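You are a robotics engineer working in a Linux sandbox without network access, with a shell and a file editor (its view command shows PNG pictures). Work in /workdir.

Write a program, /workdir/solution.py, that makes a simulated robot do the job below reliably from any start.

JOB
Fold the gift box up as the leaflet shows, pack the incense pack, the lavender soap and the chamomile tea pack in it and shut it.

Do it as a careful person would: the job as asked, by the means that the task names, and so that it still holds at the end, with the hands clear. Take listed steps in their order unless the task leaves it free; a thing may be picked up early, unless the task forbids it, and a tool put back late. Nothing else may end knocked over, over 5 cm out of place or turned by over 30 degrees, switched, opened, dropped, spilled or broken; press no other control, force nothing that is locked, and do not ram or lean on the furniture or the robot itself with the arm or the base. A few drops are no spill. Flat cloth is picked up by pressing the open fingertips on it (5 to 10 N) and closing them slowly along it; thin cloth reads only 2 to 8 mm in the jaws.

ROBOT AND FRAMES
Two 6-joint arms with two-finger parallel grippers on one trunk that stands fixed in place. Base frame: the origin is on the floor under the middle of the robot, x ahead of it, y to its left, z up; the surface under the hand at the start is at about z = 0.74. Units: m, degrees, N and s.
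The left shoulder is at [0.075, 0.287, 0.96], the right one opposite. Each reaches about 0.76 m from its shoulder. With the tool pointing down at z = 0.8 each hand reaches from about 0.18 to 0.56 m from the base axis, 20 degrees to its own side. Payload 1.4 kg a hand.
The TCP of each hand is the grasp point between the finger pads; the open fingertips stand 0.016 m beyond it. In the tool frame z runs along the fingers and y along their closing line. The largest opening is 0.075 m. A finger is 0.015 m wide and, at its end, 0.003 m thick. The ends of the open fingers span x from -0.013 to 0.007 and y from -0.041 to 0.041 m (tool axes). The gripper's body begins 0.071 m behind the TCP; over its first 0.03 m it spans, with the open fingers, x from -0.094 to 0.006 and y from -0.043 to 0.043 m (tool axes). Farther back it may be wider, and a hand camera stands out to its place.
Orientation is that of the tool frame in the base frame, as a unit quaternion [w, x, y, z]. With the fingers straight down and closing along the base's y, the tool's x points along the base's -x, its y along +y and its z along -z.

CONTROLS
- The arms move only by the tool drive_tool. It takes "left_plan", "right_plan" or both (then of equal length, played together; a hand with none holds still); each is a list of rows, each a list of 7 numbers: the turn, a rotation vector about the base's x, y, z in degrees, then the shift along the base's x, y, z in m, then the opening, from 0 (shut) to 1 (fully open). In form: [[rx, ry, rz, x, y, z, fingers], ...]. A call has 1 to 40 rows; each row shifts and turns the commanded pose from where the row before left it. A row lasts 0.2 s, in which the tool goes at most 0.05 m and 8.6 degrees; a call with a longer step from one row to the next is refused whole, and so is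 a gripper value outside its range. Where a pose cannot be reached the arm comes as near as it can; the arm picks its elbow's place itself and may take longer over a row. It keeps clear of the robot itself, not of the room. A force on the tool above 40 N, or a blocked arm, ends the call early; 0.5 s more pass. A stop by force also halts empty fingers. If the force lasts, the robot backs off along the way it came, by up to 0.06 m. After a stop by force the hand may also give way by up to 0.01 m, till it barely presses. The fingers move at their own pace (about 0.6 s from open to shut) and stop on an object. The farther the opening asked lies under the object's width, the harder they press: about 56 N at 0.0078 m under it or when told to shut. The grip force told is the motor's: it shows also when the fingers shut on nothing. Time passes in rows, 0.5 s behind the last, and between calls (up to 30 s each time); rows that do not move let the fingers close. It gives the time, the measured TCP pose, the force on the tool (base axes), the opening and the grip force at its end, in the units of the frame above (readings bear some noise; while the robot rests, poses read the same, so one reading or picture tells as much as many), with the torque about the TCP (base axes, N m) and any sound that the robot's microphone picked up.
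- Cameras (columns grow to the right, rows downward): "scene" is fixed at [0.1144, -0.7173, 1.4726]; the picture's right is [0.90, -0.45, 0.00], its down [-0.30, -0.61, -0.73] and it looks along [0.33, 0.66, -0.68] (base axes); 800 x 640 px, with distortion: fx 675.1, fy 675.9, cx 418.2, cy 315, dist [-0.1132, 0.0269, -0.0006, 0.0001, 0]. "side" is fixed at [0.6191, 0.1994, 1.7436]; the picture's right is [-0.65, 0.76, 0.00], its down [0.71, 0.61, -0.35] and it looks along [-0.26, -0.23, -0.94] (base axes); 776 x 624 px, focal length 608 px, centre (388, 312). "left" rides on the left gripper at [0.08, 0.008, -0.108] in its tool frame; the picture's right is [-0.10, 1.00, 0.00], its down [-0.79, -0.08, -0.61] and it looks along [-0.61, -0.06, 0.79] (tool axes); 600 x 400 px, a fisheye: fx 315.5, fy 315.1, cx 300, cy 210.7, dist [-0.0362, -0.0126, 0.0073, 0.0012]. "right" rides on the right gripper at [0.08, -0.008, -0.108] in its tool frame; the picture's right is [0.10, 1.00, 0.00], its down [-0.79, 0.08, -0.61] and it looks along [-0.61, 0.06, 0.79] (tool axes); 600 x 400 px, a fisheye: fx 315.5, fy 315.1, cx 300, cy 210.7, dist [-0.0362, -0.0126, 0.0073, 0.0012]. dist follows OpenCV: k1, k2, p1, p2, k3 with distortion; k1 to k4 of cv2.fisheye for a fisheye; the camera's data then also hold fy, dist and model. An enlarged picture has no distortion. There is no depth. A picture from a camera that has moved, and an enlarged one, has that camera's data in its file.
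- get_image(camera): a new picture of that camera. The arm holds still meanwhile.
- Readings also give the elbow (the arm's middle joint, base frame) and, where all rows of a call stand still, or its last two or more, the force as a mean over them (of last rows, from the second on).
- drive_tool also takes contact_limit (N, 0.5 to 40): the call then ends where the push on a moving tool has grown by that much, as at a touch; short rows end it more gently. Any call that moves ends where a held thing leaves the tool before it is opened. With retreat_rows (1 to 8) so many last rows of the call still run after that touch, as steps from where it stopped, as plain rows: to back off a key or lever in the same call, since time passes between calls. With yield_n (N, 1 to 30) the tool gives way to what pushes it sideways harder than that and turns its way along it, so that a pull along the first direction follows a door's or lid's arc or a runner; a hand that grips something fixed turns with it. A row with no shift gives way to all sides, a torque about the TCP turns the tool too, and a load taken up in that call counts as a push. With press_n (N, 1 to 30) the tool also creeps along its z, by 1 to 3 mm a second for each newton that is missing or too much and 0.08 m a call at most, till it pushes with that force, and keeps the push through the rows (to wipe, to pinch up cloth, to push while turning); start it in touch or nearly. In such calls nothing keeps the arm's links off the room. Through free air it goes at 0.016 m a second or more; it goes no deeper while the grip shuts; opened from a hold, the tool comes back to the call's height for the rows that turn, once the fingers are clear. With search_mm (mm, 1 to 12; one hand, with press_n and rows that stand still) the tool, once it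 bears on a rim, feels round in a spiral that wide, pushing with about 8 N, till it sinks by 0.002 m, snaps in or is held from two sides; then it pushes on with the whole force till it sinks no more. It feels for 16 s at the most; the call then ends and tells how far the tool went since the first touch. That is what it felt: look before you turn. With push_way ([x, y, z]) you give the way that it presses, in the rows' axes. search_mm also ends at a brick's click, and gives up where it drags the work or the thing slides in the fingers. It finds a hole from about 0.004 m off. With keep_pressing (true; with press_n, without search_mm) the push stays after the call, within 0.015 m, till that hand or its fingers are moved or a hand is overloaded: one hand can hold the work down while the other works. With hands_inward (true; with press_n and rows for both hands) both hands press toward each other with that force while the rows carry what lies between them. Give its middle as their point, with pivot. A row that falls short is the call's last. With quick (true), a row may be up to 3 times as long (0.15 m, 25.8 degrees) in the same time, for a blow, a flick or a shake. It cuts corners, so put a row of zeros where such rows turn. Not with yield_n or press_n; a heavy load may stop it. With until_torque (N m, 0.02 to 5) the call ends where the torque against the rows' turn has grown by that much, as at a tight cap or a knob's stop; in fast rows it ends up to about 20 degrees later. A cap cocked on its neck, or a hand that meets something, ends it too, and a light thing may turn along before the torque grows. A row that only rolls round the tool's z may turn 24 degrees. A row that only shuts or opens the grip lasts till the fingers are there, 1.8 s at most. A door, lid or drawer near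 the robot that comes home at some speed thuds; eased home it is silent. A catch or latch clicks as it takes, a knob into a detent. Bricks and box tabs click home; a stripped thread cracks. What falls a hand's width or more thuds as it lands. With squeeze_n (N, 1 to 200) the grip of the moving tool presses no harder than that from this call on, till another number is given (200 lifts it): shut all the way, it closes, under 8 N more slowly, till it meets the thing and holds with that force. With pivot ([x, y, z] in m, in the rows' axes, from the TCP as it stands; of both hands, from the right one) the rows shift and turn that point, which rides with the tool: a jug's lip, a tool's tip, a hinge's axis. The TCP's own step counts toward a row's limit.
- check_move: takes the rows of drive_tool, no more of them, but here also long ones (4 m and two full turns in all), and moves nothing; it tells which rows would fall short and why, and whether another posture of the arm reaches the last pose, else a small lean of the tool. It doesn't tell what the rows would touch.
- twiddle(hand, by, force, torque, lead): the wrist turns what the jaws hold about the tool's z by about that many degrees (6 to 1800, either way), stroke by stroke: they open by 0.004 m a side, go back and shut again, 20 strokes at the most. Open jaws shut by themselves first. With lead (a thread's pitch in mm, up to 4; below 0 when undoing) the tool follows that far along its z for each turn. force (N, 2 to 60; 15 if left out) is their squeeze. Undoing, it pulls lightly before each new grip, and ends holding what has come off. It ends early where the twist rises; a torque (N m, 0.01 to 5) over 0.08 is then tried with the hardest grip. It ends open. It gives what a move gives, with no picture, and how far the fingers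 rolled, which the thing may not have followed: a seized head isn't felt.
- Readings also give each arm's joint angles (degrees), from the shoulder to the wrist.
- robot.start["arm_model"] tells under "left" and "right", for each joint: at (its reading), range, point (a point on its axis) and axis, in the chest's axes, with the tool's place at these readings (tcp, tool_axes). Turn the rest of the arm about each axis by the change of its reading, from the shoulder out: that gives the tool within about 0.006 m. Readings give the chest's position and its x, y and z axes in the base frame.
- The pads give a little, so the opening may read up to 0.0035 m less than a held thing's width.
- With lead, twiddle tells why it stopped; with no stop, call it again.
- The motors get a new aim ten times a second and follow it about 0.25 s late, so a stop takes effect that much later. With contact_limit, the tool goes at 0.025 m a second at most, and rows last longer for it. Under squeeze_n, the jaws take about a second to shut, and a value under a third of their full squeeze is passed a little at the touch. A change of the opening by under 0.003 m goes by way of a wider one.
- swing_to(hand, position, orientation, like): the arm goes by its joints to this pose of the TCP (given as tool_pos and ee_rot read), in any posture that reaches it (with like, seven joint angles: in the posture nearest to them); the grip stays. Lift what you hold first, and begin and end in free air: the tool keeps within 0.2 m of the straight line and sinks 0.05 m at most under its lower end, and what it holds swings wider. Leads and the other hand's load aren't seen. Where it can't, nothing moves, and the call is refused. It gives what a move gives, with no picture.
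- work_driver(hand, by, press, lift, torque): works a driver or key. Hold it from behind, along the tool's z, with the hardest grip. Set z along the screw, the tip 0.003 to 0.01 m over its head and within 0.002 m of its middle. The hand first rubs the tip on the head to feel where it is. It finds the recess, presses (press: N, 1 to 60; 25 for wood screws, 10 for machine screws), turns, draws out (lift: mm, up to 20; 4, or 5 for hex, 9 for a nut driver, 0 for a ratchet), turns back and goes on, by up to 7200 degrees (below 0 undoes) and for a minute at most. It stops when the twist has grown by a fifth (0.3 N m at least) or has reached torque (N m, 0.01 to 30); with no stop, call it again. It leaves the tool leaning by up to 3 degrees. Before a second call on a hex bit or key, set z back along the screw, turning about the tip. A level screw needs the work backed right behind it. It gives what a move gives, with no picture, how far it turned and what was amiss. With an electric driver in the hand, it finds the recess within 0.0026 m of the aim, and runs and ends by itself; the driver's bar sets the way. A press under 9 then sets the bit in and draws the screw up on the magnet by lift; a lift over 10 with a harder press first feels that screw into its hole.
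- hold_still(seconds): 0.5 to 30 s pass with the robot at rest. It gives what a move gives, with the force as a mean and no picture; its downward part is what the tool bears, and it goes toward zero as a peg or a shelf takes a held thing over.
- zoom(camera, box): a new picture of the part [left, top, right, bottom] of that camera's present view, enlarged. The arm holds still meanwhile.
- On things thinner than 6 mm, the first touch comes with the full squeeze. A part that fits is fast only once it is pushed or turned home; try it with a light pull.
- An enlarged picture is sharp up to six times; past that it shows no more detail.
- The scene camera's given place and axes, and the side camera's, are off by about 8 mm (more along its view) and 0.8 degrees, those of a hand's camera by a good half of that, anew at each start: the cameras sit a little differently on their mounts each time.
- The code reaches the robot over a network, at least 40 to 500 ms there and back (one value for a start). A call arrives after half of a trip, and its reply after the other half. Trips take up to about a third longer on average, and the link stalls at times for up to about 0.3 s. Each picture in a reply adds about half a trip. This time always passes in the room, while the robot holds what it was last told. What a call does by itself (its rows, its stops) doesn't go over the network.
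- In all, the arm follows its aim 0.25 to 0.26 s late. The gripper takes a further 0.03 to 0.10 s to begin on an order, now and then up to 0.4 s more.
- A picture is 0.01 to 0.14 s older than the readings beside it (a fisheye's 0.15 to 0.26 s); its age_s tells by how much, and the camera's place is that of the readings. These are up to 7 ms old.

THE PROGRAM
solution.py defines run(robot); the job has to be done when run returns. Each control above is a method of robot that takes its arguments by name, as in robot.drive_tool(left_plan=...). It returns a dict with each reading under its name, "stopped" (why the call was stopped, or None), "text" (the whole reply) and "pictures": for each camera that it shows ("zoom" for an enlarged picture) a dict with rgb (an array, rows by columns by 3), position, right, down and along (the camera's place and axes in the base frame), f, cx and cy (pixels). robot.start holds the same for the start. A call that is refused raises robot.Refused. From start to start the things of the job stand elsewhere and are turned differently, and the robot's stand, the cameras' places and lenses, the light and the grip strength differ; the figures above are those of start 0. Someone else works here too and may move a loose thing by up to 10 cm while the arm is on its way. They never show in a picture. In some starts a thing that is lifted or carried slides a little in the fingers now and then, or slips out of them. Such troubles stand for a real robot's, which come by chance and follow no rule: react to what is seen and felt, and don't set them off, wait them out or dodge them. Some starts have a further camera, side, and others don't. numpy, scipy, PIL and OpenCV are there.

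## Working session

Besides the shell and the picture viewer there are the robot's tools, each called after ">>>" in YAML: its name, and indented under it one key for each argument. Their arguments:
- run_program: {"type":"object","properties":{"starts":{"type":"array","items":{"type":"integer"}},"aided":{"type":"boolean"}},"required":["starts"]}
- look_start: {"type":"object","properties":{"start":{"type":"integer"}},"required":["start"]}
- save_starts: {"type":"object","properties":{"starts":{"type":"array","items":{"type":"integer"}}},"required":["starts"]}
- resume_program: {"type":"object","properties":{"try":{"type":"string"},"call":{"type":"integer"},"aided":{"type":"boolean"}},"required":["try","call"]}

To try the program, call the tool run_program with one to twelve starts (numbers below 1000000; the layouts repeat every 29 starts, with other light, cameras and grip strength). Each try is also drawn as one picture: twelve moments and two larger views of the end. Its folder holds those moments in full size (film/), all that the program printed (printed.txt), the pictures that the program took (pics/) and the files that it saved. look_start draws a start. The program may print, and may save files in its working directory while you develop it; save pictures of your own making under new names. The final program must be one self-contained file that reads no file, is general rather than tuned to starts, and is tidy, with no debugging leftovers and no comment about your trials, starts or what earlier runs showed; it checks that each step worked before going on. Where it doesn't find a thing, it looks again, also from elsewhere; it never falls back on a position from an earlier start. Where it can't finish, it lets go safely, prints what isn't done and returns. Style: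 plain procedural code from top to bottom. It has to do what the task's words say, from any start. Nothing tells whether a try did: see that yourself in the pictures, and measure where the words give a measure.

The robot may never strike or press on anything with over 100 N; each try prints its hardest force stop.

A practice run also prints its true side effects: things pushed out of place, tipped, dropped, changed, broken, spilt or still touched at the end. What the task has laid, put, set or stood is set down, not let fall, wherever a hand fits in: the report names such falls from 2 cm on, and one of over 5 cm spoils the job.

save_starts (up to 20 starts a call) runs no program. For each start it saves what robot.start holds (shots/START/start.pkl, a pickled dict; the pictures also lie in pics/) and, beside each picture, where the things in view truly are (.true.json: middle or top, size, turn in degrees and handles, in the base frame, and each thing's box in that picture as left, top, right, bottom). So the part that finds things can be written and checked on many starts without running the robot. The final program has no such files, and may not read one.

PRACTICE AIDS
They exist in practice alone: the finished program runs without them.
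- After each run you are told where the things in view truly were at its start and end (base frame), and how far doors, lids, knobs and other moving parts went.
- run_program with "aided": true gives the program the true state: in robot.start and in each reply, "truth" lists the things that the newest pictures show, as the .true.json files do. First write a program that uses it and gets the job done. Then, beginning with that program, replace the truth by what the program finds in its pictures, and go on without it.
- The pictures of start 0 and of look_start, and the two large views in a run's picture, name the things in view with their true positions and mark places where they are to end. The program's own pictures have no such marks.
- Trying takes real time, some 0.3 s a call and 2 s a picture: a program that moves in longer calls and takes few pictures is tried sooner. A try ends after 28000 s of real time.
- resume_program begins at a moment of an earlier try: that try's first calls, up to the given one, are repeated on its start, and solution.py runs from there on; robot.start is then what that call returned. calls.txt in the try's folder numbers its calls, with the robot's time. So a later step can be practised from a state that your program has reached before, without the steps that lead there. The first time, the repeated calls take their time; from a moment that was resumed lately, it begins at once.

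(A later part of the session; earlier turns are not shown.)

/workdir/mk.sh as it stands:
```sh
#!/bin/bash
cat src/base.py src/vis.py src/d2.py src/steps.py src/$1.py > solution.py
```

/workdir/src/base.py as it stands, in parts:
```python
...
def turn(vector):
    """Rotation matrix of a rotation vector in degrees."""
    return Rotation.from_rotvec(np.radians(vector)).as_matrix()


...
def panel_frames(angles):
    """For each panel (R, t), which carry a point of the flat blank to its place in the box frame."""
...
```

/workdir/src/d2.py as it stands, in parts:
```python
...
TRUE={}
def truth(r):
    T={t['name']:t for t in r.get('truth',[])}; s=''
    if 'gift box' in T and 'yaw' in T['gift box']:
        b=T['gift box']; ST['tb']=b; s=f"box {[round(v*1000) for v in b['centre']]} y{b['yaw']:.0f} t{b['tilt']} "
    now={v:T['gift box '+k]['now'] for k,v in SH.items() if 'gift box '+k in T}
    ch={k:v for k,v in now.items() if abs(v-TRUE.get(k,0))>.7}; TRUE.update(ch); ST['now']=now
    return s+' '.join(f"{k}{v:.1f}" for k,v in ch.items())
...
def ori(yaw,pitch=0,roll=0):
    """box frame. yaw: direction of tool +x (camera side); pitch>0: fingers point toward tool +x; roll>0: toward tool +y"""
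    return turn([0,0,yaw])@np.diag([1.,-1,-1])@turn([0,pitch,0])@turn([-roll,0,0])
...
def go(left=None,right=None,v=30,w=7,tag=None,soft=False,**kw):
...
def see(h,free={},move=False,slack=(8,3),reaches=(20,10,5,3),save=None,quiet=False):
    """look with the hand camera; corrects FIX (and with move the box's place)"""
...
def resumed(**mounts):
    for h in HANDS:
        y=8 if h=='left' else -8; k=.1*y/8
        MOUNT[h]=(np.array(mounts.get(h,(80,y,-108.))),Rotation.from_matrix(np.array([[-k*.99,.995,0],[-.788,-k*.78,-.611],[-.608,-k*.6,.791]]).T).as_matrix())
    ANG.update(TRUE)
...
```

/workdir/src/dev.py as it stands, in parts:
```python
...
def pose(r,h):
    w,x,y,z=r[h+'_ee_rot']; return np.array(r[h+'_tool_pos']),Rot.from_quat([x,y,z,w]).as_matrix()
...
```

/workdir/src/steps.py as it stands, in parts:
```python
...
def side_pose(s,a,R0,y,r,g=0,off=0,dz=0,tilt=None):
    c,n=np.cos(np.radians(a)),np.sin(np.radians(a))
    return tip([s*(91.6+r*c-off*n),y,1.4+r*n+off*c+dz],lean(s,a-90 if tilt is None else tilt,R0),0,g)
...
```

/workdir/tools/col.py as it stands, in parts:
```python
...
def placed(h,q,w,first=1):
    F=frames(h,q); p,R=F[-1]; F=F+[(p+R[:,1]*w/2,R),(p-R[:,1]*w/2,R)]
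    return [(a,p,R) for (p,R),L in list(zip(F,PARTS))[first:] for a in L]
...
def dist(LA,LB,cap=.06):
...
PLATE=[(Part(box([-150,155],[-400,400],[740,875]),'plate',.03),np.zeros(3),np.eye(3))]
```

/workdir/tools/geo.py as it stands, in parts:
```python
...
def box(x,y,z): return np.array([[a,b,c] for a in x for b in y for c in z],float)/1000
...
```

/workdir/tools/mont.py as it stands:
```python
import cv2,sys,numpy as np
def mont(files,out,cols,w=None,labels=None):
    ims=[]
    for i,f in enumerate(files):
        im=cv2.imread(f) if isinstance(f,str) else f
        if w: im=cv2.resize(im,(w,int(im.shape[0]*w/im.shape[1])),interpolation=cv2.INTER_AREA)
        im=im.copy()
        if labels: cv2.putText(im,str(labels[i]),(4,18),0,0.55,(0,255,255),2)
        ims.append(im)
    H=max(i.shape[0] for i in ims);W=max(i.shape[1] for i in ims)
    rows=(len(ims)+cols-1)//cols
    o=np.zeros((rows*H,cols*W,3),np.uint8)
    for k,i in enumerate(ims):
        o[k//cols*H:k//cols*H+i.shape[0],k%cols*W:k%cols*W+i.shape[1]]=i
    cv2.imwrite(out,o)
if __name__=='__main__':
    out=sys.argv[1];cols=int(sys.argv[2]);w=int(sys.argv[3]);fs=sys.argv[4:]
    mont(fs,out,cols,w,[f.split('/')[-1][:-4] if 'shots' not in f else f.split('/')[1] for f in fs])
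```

>>> run_program:
  starts: [5]
  aided: true

```text
start 5: the program ran to its end; ended at 113 s after 46 calls; force stops 0; side effects: none; picture: runs/038_start5/film.png
truly, at the start (base frame, m): gift box middle [0.361, -0.039, 0.741], turned 6.0 degrees; incense pack middle [0.547, -0.284, 0.75], turned -116.0 degrees; gift box inside top [0.361, -0.037, 0.743], turned 6.0 degrees; lavender soap middle [0.608, 0.24, 0.75], turned -173.0 degrees; chamomile tea pack middle [0.499, 0.307, 0.75], turned -33.0 degrees; gift box wall top middle [0.374, -0.172, 0.741], turned to -0.0 degrees (shut 90.0, open 0.0); gift box front wall middle [0.371, -0.144, 0.741], turned to -0.0 degrees (shut 90.0, open 0.0); gift box inner wall middle [0.377, -0.198, 0.741], turned to 0.0 degrees (shut 90.0, open 0.0); gift box left front ear middle [0.257, -0.157, 0.741], turned to -0.0 degrees (shut 90.0, open 0.0); gift box right front ear middle [0.487, -0.135, 0.741], turned to -0.0 degrees (shut 90.0, open 0.0); gift box left side middle [0.246, -0.051, 0.741], turned to 0.0 degrees (shut 90.0, open 0.0); gift box right side middle [0.476, -0.028, 0.741], turned to 0.0 degrees (shut 90.0, open 0.0); gift box back wall middle [0.35, 0.066, 0.741], turned to -0.0 degrees (shut 90.0, open 0.0); gift box left back ear middle [0.236, 0.054, 0.741], turned to 0.0 degrees (shut 90.0, open 0.0); gift box right back ear middle [0.465, 0.077, 0.741], turned to 0.0 degrees (shut 90.0, open 0.0); gift box lid flap middle [0.331, 0.262, 0.741], turned to 0.0 degrees (shut 90.0, open 0.0)
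truly, at the end (base frame, m): gift box middle [0.35, -0.039, 0.742], turned 18.0 degrees; incense pack middle [0.547, -0.284, 0.75], turned -116.0 degrees; gift box inside top [0.35, -0.038, 0.743], turned 18.0 degrees; lavender soap middle [0.608, 0.24, 0.75], turned -173.0 degrees; chamomile tea pack middle [0.499, 0.307, 0.75], turned -33.0 degrees; gift box right back ear middle [0.408, 0.09, 0.765], turned to -1.0 degrees (shut 90.0, open 0.0); gift box right side middle [0.44, -0.011, 0.766], turned to 84.5 degrees (shut 90.0, open 0.0); gift box back wall middle [0.318, 0.061, 0.742], turned to -0.2 degrees (shut 90.0, open 0.0); gift box right lid wing middle [0.387, 0.192, 0.742], turned to 0.1 degrees (shut 90.0, open 0.0); gift box inner wall middle [0.399, -0.192, 0.742], turned to 0.2 degrees (shut 90.0, open 0.0); gift box lid middle [0.287, 0.157, 0.741], turned to 0.2 degrees (shut 90.0, open 0.0); gift box wall top middle [0.391, -0.166, 0.742], turned to -0.1 degrees (shut 90.0, open 0.0); gift box front wall middle [0.382, -0.14, 0.742], turned to 0.4 degrees (shut 90.0, open 0.0); gift box right front ear middle [0.473, -0.113, 0.765], turned to -0.9 degrees (shut 90.0, open 0.0); gift box left front ear middle [0.273, -0.177, 0.742], turned to 0.5 degrees (shut 90.0, open 0.0); gift box left back ear middle [0.208, 0.026, 0.743], turned to 1.0 degrees (shut 90.0, open 0.0)
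truly, parts that move: gift box wall top turns from 90 (shut) to 0 (open) degrees: -0 at the start, -0.1 to 0.1 on the way, -0.1 at the end; gift box front wall turns from 90 (shut) to 0 (open) degrees: -0 at the start, -0.8 to 0.4 on the way, 0.4 at the end; gift box inner wall turns from 90 (shut) to 0 (open) degrees: 0 at the start, 0 to 0.2 on the way, 0.2 at the end; gift box left front ear turns from 90 (shut) to 0 (open) degrees: -0 at the start, -0 to 0.5 on the way, 0.5 at the end; gift box right front ear turns from 90 (shut) to 0 (open) degrees: -0 at the start, -11.6 to -0 on the way, -0.9 at the end; gift box left side turns from 90 (shut) to 0 (open) degrees: 0 at the start, 0 to 1.1 on the way, 1.1 at the end; gift box right side turns from 90 (shut) to 0 (open) degrees: 0 at the start, -0.7 to 141.7 on the way, 84.5 at the end; gift box back wall turns from 90 (shut) to 0 (open) degrees: -0 at the start, -0.3 to 1.7 on the way, -0.2 at the end
g0 tip[ 28 -232 139] | box [330, -9, 742] y14 t0 
mount left [  78.2    6.8 -109.3] 0.3
 see l 137/138 rms0.22 d[ 7.2  6.7 -1.2] t[-0.6 -0.9 -8.2] sd[1.6 1.2 0.6 0.2 0.5 0.2] side+22.4
 see l 54/60 rms0.46 d[ 0.2 -1.  -1.3] t[-0.3 -1.6 -0.1] sd[1.6 2.8 2.  0.3 0.4 0.3] side+21.5
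in      l e[1 2 2] a1 F[-2 1 0] T[ 4 -2 -3] w30.0 g0 tip[116 32 24] | box [326, -11, 742] y14 t0 
pinch   l e[2 1 3] a0 F[ 3 -0 0] T[ 5 5 -1] w5.7 g9 tip[112 31 22] | box [315, -15, 741] y14 t0 side+26.7
to90    l e[-8 -4 18] a5 F[-1 4 10] T[16 36 -5] w2.6 g57 tip[83 26 40] | box [313, -24, 741] y15 t0 side+74.2
rel     l e[-5 0 2] a1 F[-2 1 -1] T[-5 5 1] w40.0 g0 tip[94 30 31] | box [309, -27, 742] y14 t0 side+36.9
 see l 21/30 rms0.50 d[-3.4  0.3 -0.7] t[ 0.4  0.6 -2.7] sd[1.3 4.8 3.4 0.8 1.  0.3] side+36.4
pinch   l e[-5 -2 12] a2 F[-1 1 2] T[-13  8 -18] w1.8 g58 tip[104 28 27] | box [311, -30, 741] y15 t0 side+31.4
to105   l e[ 3 -17 24] a5 F[-1 1 7] T[ -2 42 -12] w3.2 g57 tip[89 12 39] | box [325, -46, 741] y16 t0 side+66.0
rel     l e[-2 -0 1] a0 F[-1 0 -0] T[1 1 0] w40.4 g0 tip[97 30 29] | box [325, -40, 742] y17 t0 side+36.9
 see l 19/19 rms0.37 d[ 5.4  0.  -1.7] t[ 0.1 -0.6  3.4] sd[1.6 5.8 4.6 1.2 0.7 0.4] side+38.9
pinch   l e[-1 -0 8] a1 F[-2 0 2] T[13 -4 5] w2.0 g57 tip[108 30 23] | box [323, -39, 743] y16 t1 side+35.6 back1.3
to120   l e[ 3 -11 14] a3 F[-1 -0 3] T[ 5 12 3] w2.0 g56 tip[83 18 27] | box [346, -43, 744] y14 t2 side+119.4 rear-1.6 rear+-1.4
rel     l e[-1 -0 2] a0 F[-2 1 0] T[-2 -4 3] w40.0 g0 tip[98 30 31] | box [336, -35, 742] y14 t0 side+61.6 back0.0
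 see l 25/37 rms0.60 d[ 0.1  2.6 -1.4] t[ 0.3  2.1 -0.8] sd[0.9 4.7 2.6 0.4 0.7 0.3] side+58.6
pinch   l e[-1 0 3] a1 F[-2 1 -0] T[-4 1 -5] w2.2 g57 tip[101 30 23] | box [332, -36, 742] y15 t0 side+63.7
to132   l e[ 0 -4 5] a1 F[1 1 2] T[ 3 14 0] w2.2 g57 tip[77 26 15] | box [342, -40, 742] y16 t0 side+132.2
rel     l e[0 0 4] a0 F[-1 0 0] T[ 6 -4 1] w39.9 g0 tip[99 30 33] | box [337, -36, 742] y15 t0 side+69.7
 see l 38/43 rms0.44 d[-5.2  1.2  1.3] t[ 0.3 -0.7 -2.1] sd[0.8 3.4 3.1 0.3 0.8 0.3] side+69.5
pinch   l e[ 0 -1 4] a0 F[-1 0 1] T[-2 -3 -3] w1.9 g57 tip[99 29 26] | box [341, -38, 742] y16 t0 side+70.6
to143   l e[ 0 -5 9] a2 F[1 2 4] T[ 4 38 -11] w2.1 g57 tip[74 24 16] | box [354, -42, 744] y18 t1 side-1.1 side+140.9 ear+-7.5 rear+-11.5 front-0.8 back0.8
rel     l e[-1 1 1] a0 F[-0 0 -1] T[ 4 -3 -1] w49.8 g0 tip[87 31 24] | box [350, -39, 742] y18 t0 side+84.5 ear+-0.9 rear+-1.0 front0.4 back-0.2
```

```bash
cd /workdir
cut -c1-90 runs/038_start5/calls.txt | sed -n '20,70p' | awk '{printf "%s %s %s %s | ", $1,$2,$3,$4}'; python3 tools/mont.py v/a.jpg 4 480 $(ls runs/038*/pics/*.png | grep -v 000_ | tail -8)
```

```text
20 35.7 s get_image | 21 36.5 s get_image | 22 40.6 s drive_tool | 23 40.9 s get_image | 24 43.2 s drive_tool | 25 43.5 s zoom | 26 50.3 s drive_tool | 27 50.6 s zoom | 28 53.6 s drive_tool | 29 55.8 s drive_tool | 30 56.1 s get_image | 31 59.4 s drive_tool | 32 63.1 s drive_tool | 33 65.7 s drive_tool | 34 66.0 s get_image | 35 69.8 s drive_tool | 36 73.8 s drive_tool | 37 77.0 s drive_tool | 38 77.3 s get_image | 39 80.1 s drive_tool | 40 83.7 s drive_tool | 41 87.2 s drive_tool | 42 87.6 s get_image | 43 90.3 s drive_tool | 44 94.1 s drive_tool | 45 109.9 s hold_still | 46 113.1 s drive_tool | 
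```

View /workdir/v/a.jpg

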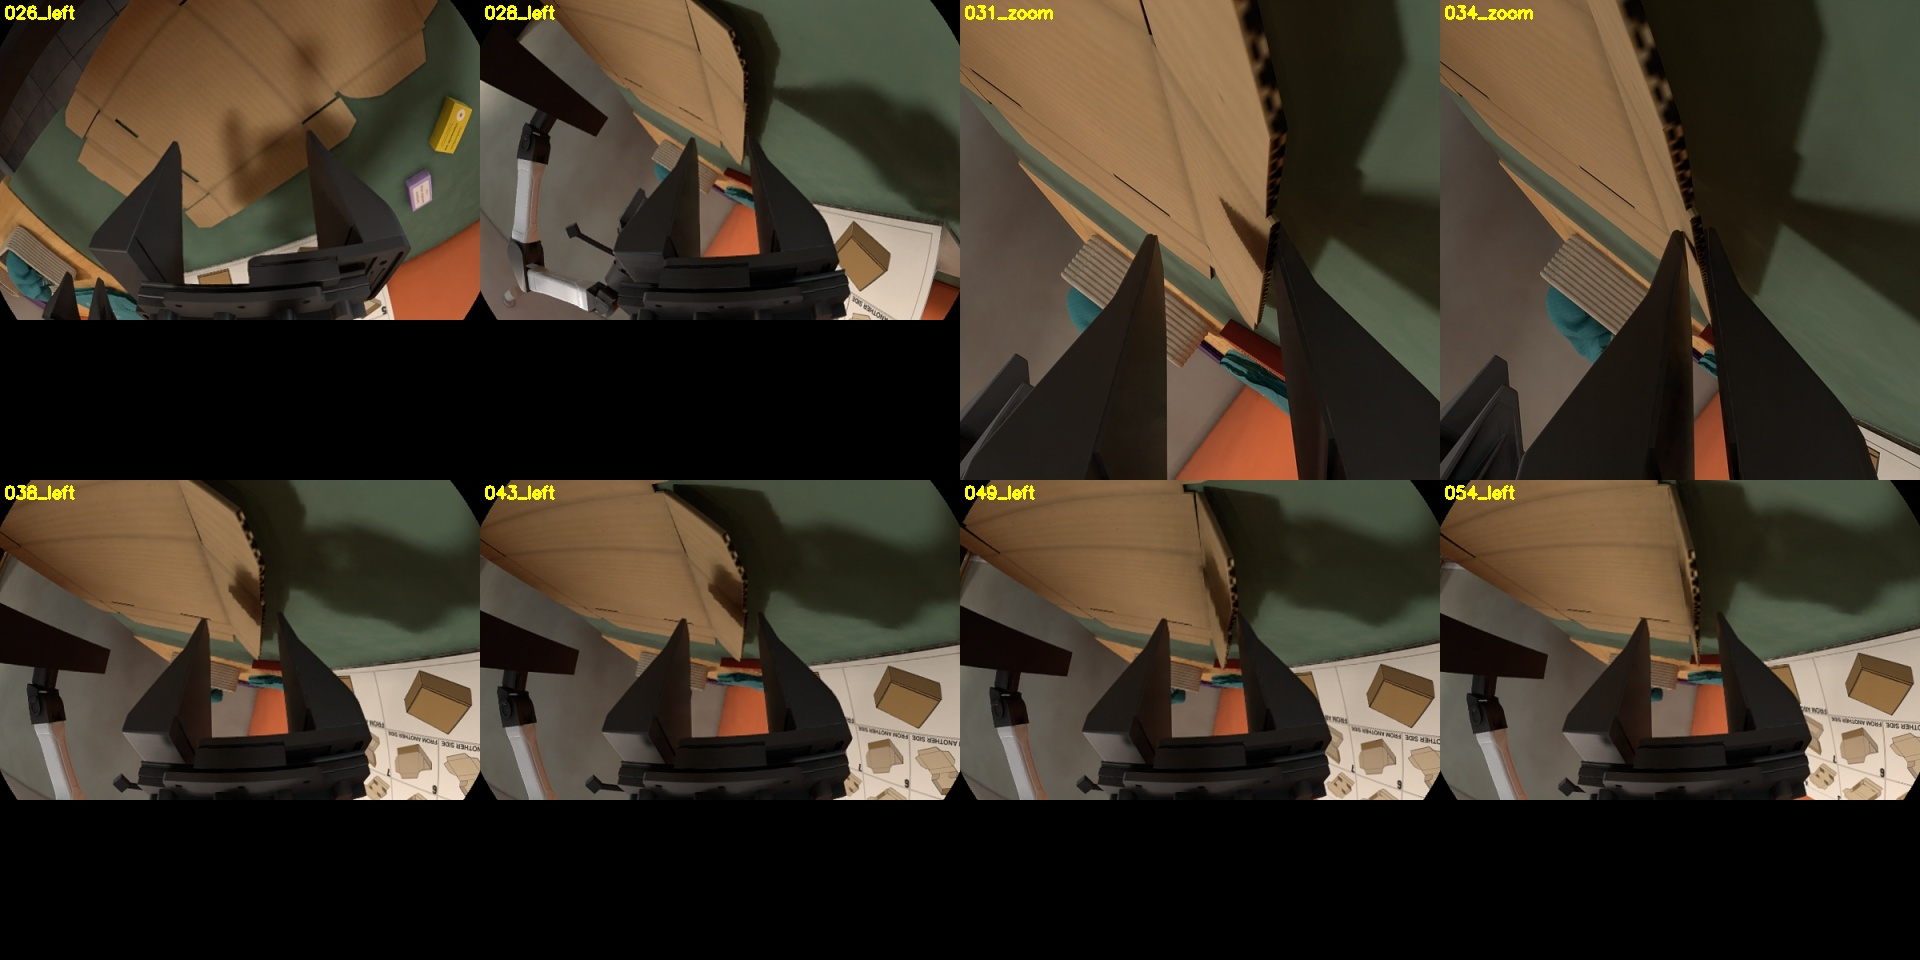

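```bash
cd /workdir && cat > src/g7.py <<'EOF'
def main():
    resumed(left=(78.2,6.8,-109.3)); h='left'; s=1; R0=ori(90,-42); y=30
    for top,dwell in((100,0),(100,15),(100,30),(100,90),(100,240),(120,30),(120,120)):
        a0=TRUE.get('side+',60); ANG.update(TRUE); see(h,free={'side+':10},move=True,slack=(6,3),quiet=True)
        go(left=[side_pose(s,a0,R0,y,20,40),0.,3])
        go(left=[side_pose(s,a,R0,y,20,0,0,-7) for a in np.arange(top,a0,-12)[::-1]]+[side_pose(s,top,R0,y,20,0,0,-7),2],tag=f'to{top}')
        for t in np.diff(np.r_[0:dwell:30,dwell]): r=ST['robot'].hold_still(seconds=float(t))
        print(dwell,truth(r) if dwell else '')
        go(left=[side_pose(s,top-20,R0,y,20,0,0,0),50.,3],tag='rel')
    r=ST['robot'].hold_still(seconds=30); print(truth(r),ST['now']['side+'])
EOF
./mk.sh g7
```

```text
(no output)
```

>>> resume_program:
  try: "runs/038_start5"
  call: 37
  aided: true

```text
start 5: the program ran to its end; ended at 710 s after 47 calls; force stops 0; side effects: none; picture: runs/039_start5/film.png
truly, at the start (base frame, m): gift box middle [0.361, -0.039, 0.741], turned 6.0 degrees; incense pack middle [0.547, -0.284, 0.75], turned -116.0 degrees; gift box inside top [0.361, -0.037, 0.743], turned 6.0 degrees; lavender soap middle [0.608, 0.24, 0.75], turned -173.0 degrees; chamomile tea pack middle [0.499, 0.307, 0.75], turned -33.0 degrees; gift box wall top middle [0.374, -0.172, 0.741], turned to -0.0 degrees (shut 90.0, open 0.0); gift box front wall middle [0.371, -0.144, 0.741], turned to -0.0 degrees (shut 90.0, open 0.0); gift box inner wall middle [0.377, -0.198, 0.741], turned to 0.0 degrees (shut 90.0, open 0.0); gift box left front ear middle [0.257, -0.157, 0.741], turned to -0.0 degrees (shut 90.0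, open 0.0); gift box right front ear middle [0.487, -0.135, 0.741], turned to -0.0 degrees (shut 90.0, open 0.0); gift box left side middle [0.246, -0.051, 0.741], turned to 0.0 degrees (shut 90.0, open 0.0); gift box right side middle [0.476, -0.028, 0.741], turned to 0.0 degrees (shut 90.0, open 0.0); gift box back wall middle [0.35, 0.066, 0.741], turned to -0.0 degrees (shut 90.0, open 0.0); gift box left back ear middle [0.236, 0.054, 0.741], turned to 0.0 degrees (shut 90.0, open 0.0); gift box right back ear middle [0.465, 0.077, 0.741], turned to 0.0 degrees (shut 90.0, open 0.0); gift box lid flap middle [0.331, 0.262, 0.741], turned to 0.0 degrees (shut 90.0, open 0.0)
truly, at the end (base frame, m): gift box middle [0.358, -0.042, 0.742], turned 14.0 degrees; incense pack middle [0.547, -0.284, 0.75], turned -116.0 degrees; gift box inside top [0.357, -0.04, 0.743], turned 14.0 degrees; lavender soap middle [0.608, 0.24, 0.75], turned -173.0 degrees; chamomile tea pack middle [0.499, 0.307, 0.75], turned -33.0 degrees; gift box right side middle [0.454, -0.017, 0.764], turned to 70.9 degrees (shut 90.0, open 0.0); gift box right back ear middle [0.428, 0.085, 0.764], turned to -0.3 degrees (shut 90.0, open 0.0); gift box back wall middle [0.331, 0.061, 0.742], turned to -0.2 degrees (shut 90.0, open 0.0); gift box inner wall middle [0.398, -0.196, 0.742], turned to 0.0 degrees (shut 90.0, open 0.0); gift box right front ear middle [0.481, -0.121, 0.764], turned to 0.5 degrees (shut 90.0, open 0.0); gift box wall top middle [0.391, -0.17, 0.742], turned to -0.1 degrees (shut 90.0, open 0.0); gift box right lid wing middle [0.407, 0.188, 0.742], turned to 0.0 degrees (shut 90.0, open 0.0); gift box front wall middle [0.384, -0.144, 0.742], turned to 0.3 degrees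 (shut 90.0, open 0.0); gift box lid middle [0.306, 0.158, 0.742], turned to 0.1 degrees (shut 90.0, open 0.0); gift box left front ear middle [0.273, -0.174, 0.742], turned to 0.4 degrees (shut 90.0, open 0.0); gift box left side middle [0.246, -0.07, 0.742], turned to 0.2 degrees (shut 90.0, open 0.0)
truly, parts that move: gift box wall top turns from 90 (shut) to 0 (open) degrees: -0 at the start, -0.1 to -0 on the way, -0.1 at the end; gift box front wall turns from 90 (shut) to 0 (open) degrees: -0 at the start, -0.4 to 0.6 on the way, 0.3 at the end; gift box inner wall turns from 90 (shut) to 0 (open) degrees: 0 at the start, 0 to 0.4 on the way, 0 at the end; gift box left front ear turns from 90 (shut) to 0 (open) degrees: -0 at the start, -0 to 0.6 on the way, 0.4 at the end; gift box right front ear turns from 90 (shut) to 0 (open) degrees: -0 at the start, -0.7 to 1.3 on the way, 0.5 at the end; gift box left side turns from 90 (shut) to 0 (open) degrees: 0 at the start, 0 to 0.3 on the way, 0.2 at the end; gift box right side turns from 90 (shut) to 0 (open) degrees: 0 at the start, -0.8 to 119.9 on the way, 70.9 at the end; gift box back wall turns from 90 (shut) to 0 (open) degrees: -0 at the start, -0.2 to 1.4 on the way, -0.2 at the end
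to100   l e[ 0 -3 6] a1 F[-1 1 5] T[34 19 9] w2.1 g56 tip[88 27 20] | box [338, -31, 742] y15 t0 side+98.8
0 
rel     l e[ 1 -1 1] a0 F[-2 1 1] T[ 4 -0 -2] w49.8 g0 tip[96 29 22] | box [338, -31, 742] y14 t0 side+61.0
to100   l e[ 1 -4 6] a1 F[1 1 4] T[27 19 6] w2.1 g57 tip[89 25 21] | box [341, -33, 741] y14 t0 side+99.1
15 box [341, -33, 741] y14 t0 
rel     l e[ 2 -1 1] a1 F[-1 -0 1] T[5 4 4] w50.0 g0 tip[97 29 23] | box [340, -31, 742] y13 t0 side+61.0
to100   l e[ 1 -3 6] a2 F[1 0 5] T[33 17 7] w2.1 g58 tip[89 27 20] | box [343, -33, 742] y14 t0 side+98.8
30 box [343, -33, 742] y14 t0 
rel     l e[ 1 -0 1] a1 F[-1 1 1] T[-1 0 -4] w50.2 g0 tip[96 30 22] | box [343, -32, 742] y13 t0 side+61.0
to100   l e[ 2 -5 6] a2 F[-0 -0 3] T[17 18 2] w2.1 g57 tip[90 25 20] | box [346, -34, 741] y14 t0 side+98.9
90 box [347, -35, 741] y14 t0 
rel     l e[ 1 -1 1] a0 F[-1 2 0] T[-1 -3 1] w49.5 g0 tip[96 29 22] | box [346, -33, 742] y13 t0 side+61.0
to100   l e[ 4 -6 5] a2 F[ 1 -0 2] T[12 12 -4] w2.2 g57 tip[92 24 20] | box [353, -37, 742] y14 t0 side+99.8
240 box [353, -37, 741] y14 t0 
rel     l e[ 2 -2 1] a1 F[-1 -0 0] T[ 0 -2 2] w50.4 g0 tip[97 28 22] | box [351, -35, 742] y14 t0 side+61.0
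to120   l e[ 4 -6 5] a2 F[ 0 -0 2] T[10 19 -3] w1.9 g57 tip[86 24 17] | box [357, -40, 742] y15 t0 side+119.5
30 box [357, -40, 741] y15 t0 
rel     l e[ 3 -2 0] a1 F[-0 0 -0] T[ 3 2 -2] w49.6 g0 tip[91 28 22] | box [354, -38, 742] y15 t0 side+70.7
to120   l e[ 5 -6 6] a2 F[-0 1 2] T[10 16 7] w1.8 g57 tip[87 23 18] | box [361, -41, 742] y15 t0 side+119.6
120 box [361, -41, 741] y15 t0 
rel     l e[ 3 -3 0] a1 F[-1 1 1] T[ 1 1 -3] w49.5 g0 tip[91 27 21] | box [358, -42, 742] y14 t0 side+70.9
box [358, -42, 742] y14 t0  70.9
```

```bash
cd /workdir
cat > tools/opt.py <<'EOF'
import sys; sys.path.insert(0,'/workdir/tools')
from col import *
exec(open('/workdir/src/base.py').read())
np.set_printoptions(suppress=True,precision=1,linewidth=200)
def ori(yaw,pitch=0,roll=0): return turn([0,0,yaw])@np.diag([1.,-1,-1])@turn([0,pitch,0])@turn([-roll,0,0])
def tip(p,R,f=0,g=0): return np.array(p,float)-R@np.array([0,f*g/2,16]),R,g
def about(pose,point,rv,shift=(0,0,0)):
    T=turn(rv); point=np.array(point,float); return point+T@(pose[0]-point)+shift,T@pose[1],pose[2]
def hold(name,xy,heading,up,ang,g=0):
    z=turn([0,0,heading])@X; y=up*Z; R,t=panel_frames(ang)[name]
    return tip(R@np.array([*xy,0.])+t,R@np.array([np.cross(y,z),y,z]).T,0,g)
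def world(pose,box):
    B=turn([0,0,box[2]]); return (np.array([box[0],box[1],740.])+B@pose[0])/1000,B@pose[1],pose[2]/1000
def jm(h,pose,box):
    p,R,g=world(pose,box); return aik(h,p,R)[1]
def parts(h,pose,box):
    p,R,g=world(pose,box); return placed(h,aik(h,p,R)[0],g,2)
def chk(h,pose,box):
    A=parts(h,pose,box)
    return jm(h,pose,box),dist(A,PLATE)[0]*1000,min((a.V@R.T+p)[:,2].min()-.74 for a,p,R in A if a.name[0]!='f' or a.name[-1] in'23')*1000
def apart(pl,pr,box): return dist(parts('left',pl,box),parts('right',pr,box))[0]*1000
EOF
cat > w/r4.py <<'EOF'
exec(open('/workdir/tools/opt.py').read())
import itertools
f=lambda t:'/'.join(f'{v:.0f}' for v in t)
E=lambda a: about(tip([92.4,-139,0],ori(85),-1,32),[93,0,0],[0,-a,0])
print('handover: R ear0, ear55 | L at 55 for pitch 25,35,45')
for b in itertools.product((325,345,365),(-60,-30,0),(0,8)):
    print(b,f([jm('right',E(0),b)]),f(chk('right',E(55),b)),'|',*[f([jm('left',hold('side+',(110,40),180+p,-1,{'side+':55},30),b)]) for p in(25,35,45)],'| L150',*[f(chk('left',hold('side+',(112,40),180+p,-1,{'side+':150}),b)) for p in(25,35,45)],'| R near 150',*[f(chk('right',hold('side-',(-112,-30),p,-1,{'side-':150}),b)) for p in(20,35)])
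EOF
python3 w/r4.py
```

```text
handover: R ear0, ear55 | L at 55 for pitch 25,35,45
(325, -60, 0) 14 10/24/10 | -49 -22 19 | L150 25/1/11 13/3/7 3/9/2 | R near 150 3/60/13 13/60/7
(325, -60, 8) 21 15/44/10 | -17 24 33 | L150 31/-4/11 16/-7/7 3/-5/2 | R near 150 -4/60/13 3/60/7
(325, -30, 0) 10 10/24/10 | -36 -12 21 | L150 19/-1/11 8/-1/7 -2/6/2 | R near 150 2/60/13 15/60/7
(325, -30, 8) 16 17/40/10 | 3 23 33 | L150 24/-6/11 9/-10/7 -3/-9/2 | R near 150 -6/60/13 4/60/7
(325, 0, 0) 6 6/25/10 | -25 3 18 | L150 13/-4/11 2/-4/7 -7/3/2 | R near 150 0/60/13 17/60/7
(325, 0, 8) 12 13/43/10 | 7 22 34 | L150 18/-7/11 3/-13/7 -9/-12/2 | R near 150 -10/60/13 4/60/7
(345, -60, 0) 15 15/43/10 | -67 -41 -13 | L150 27/13/11 15/18/7 6/27/2 | R near 150 -3/60/13 8/60/7
(345, -60, 8) 21 20/59/10 | -36 7 33 | L150 31/11/11 17/9/7 6/12/2 | R near 150 -10/60/13 -2/60/7
(345, -30, 0) 11 11/39/10 | -55 -31 5 | L150 21/15/11 10/17/7 2/23/2 | R near 150 -4/60/13 10/60/7
(345, -30, 8) 17 18/59/10 | -26 15 33 | L150 25/8/11 12/6/7 0/9/2 | R near 150 -13/60/13 -2/60/7
(345, 0, 0) 6 7/40/10 | -44 -23 9 | L150 16/11/11 5/14/7 -2/19/2 | R near 150 -6/60/13 11/60/7
(345, 0, 8) 13 14/57/10 | -16 14 30 | L150 19/6/11 6/3/7 -5/6/2 | R near 150 -17/60/13 -3/60/7
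(365, -60, 0) 15 16/53/10 | -85 -60 -32 | L150 28/27/11 18/32/7 10/40/2 | R near 150 -9/60/13 3/60/7
(365, -60, 8) 22 22/60/10 | -55 -25 20 | L150 33/28/11 19/26/7 8/27/2 | R near 150 -16/60/12 -8/60/7
(365, -30, 0) 11 12/54/10 | -74 -51 -26 | L150 23/29/11 13/34/7 6/33/2 | R near 150 -11/60/13 4/60/7
(365, -30, 8) 18 18/60/10 | -45 -17 24 | L150 27/25/11 14/22/7 4/21/2 | R near 150 -21/60/13 -8/60/7
(365, 0, 0) 7 8/52/10 | -64 -43 -21 | L150 18/29/11 9/26/7 2/37/2 | R near 150 -15/60/13 5/60/7
(365, 0, 8) 14 15/60/10 | -36 -3 23 | L150 21/20/11 9/15/7 -1/24/2 | R near 150 -35/60/13 -10/60/7
```

```bash
cd /workdir; ls; ls src tools runs | head -120
```

```text
log.pkl
mk.sh
pics
runs
shots
solution.py
src
start0
tools
v
w
runs:
002_start0
004_start17
005_start6
006_start5
007_start5
008_start8
009_start8
010_start8
011_start8
012_start8
013_start8
014_start8
015_start8
016_start5
017_start5
018_start5
019_start8
020_start5
021_start5
022_start5
023_start5
024_start5
025_start8
026_start8
027_start8
028_start8
029_start5
030_start5
031_start5
032_start5
033_start5
034_start5
035_start5
036_start5
037_start5
038_start5
039_start5

src:
arm.py
base.py
d2.py
dev.py
e1.py
e2.py
e3.py
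e4.py
e5.py
g1.py
g2.py
g3.py
g4.py
g5.py
g6.py
g7.py
kin.py
steps.py
vis.py

tools:
col.py
dry.py
geo.py
grip.py
lay.py
mont.py
opt.py
reach.py
rect17.py
refit.py
top.py
v.sh
```

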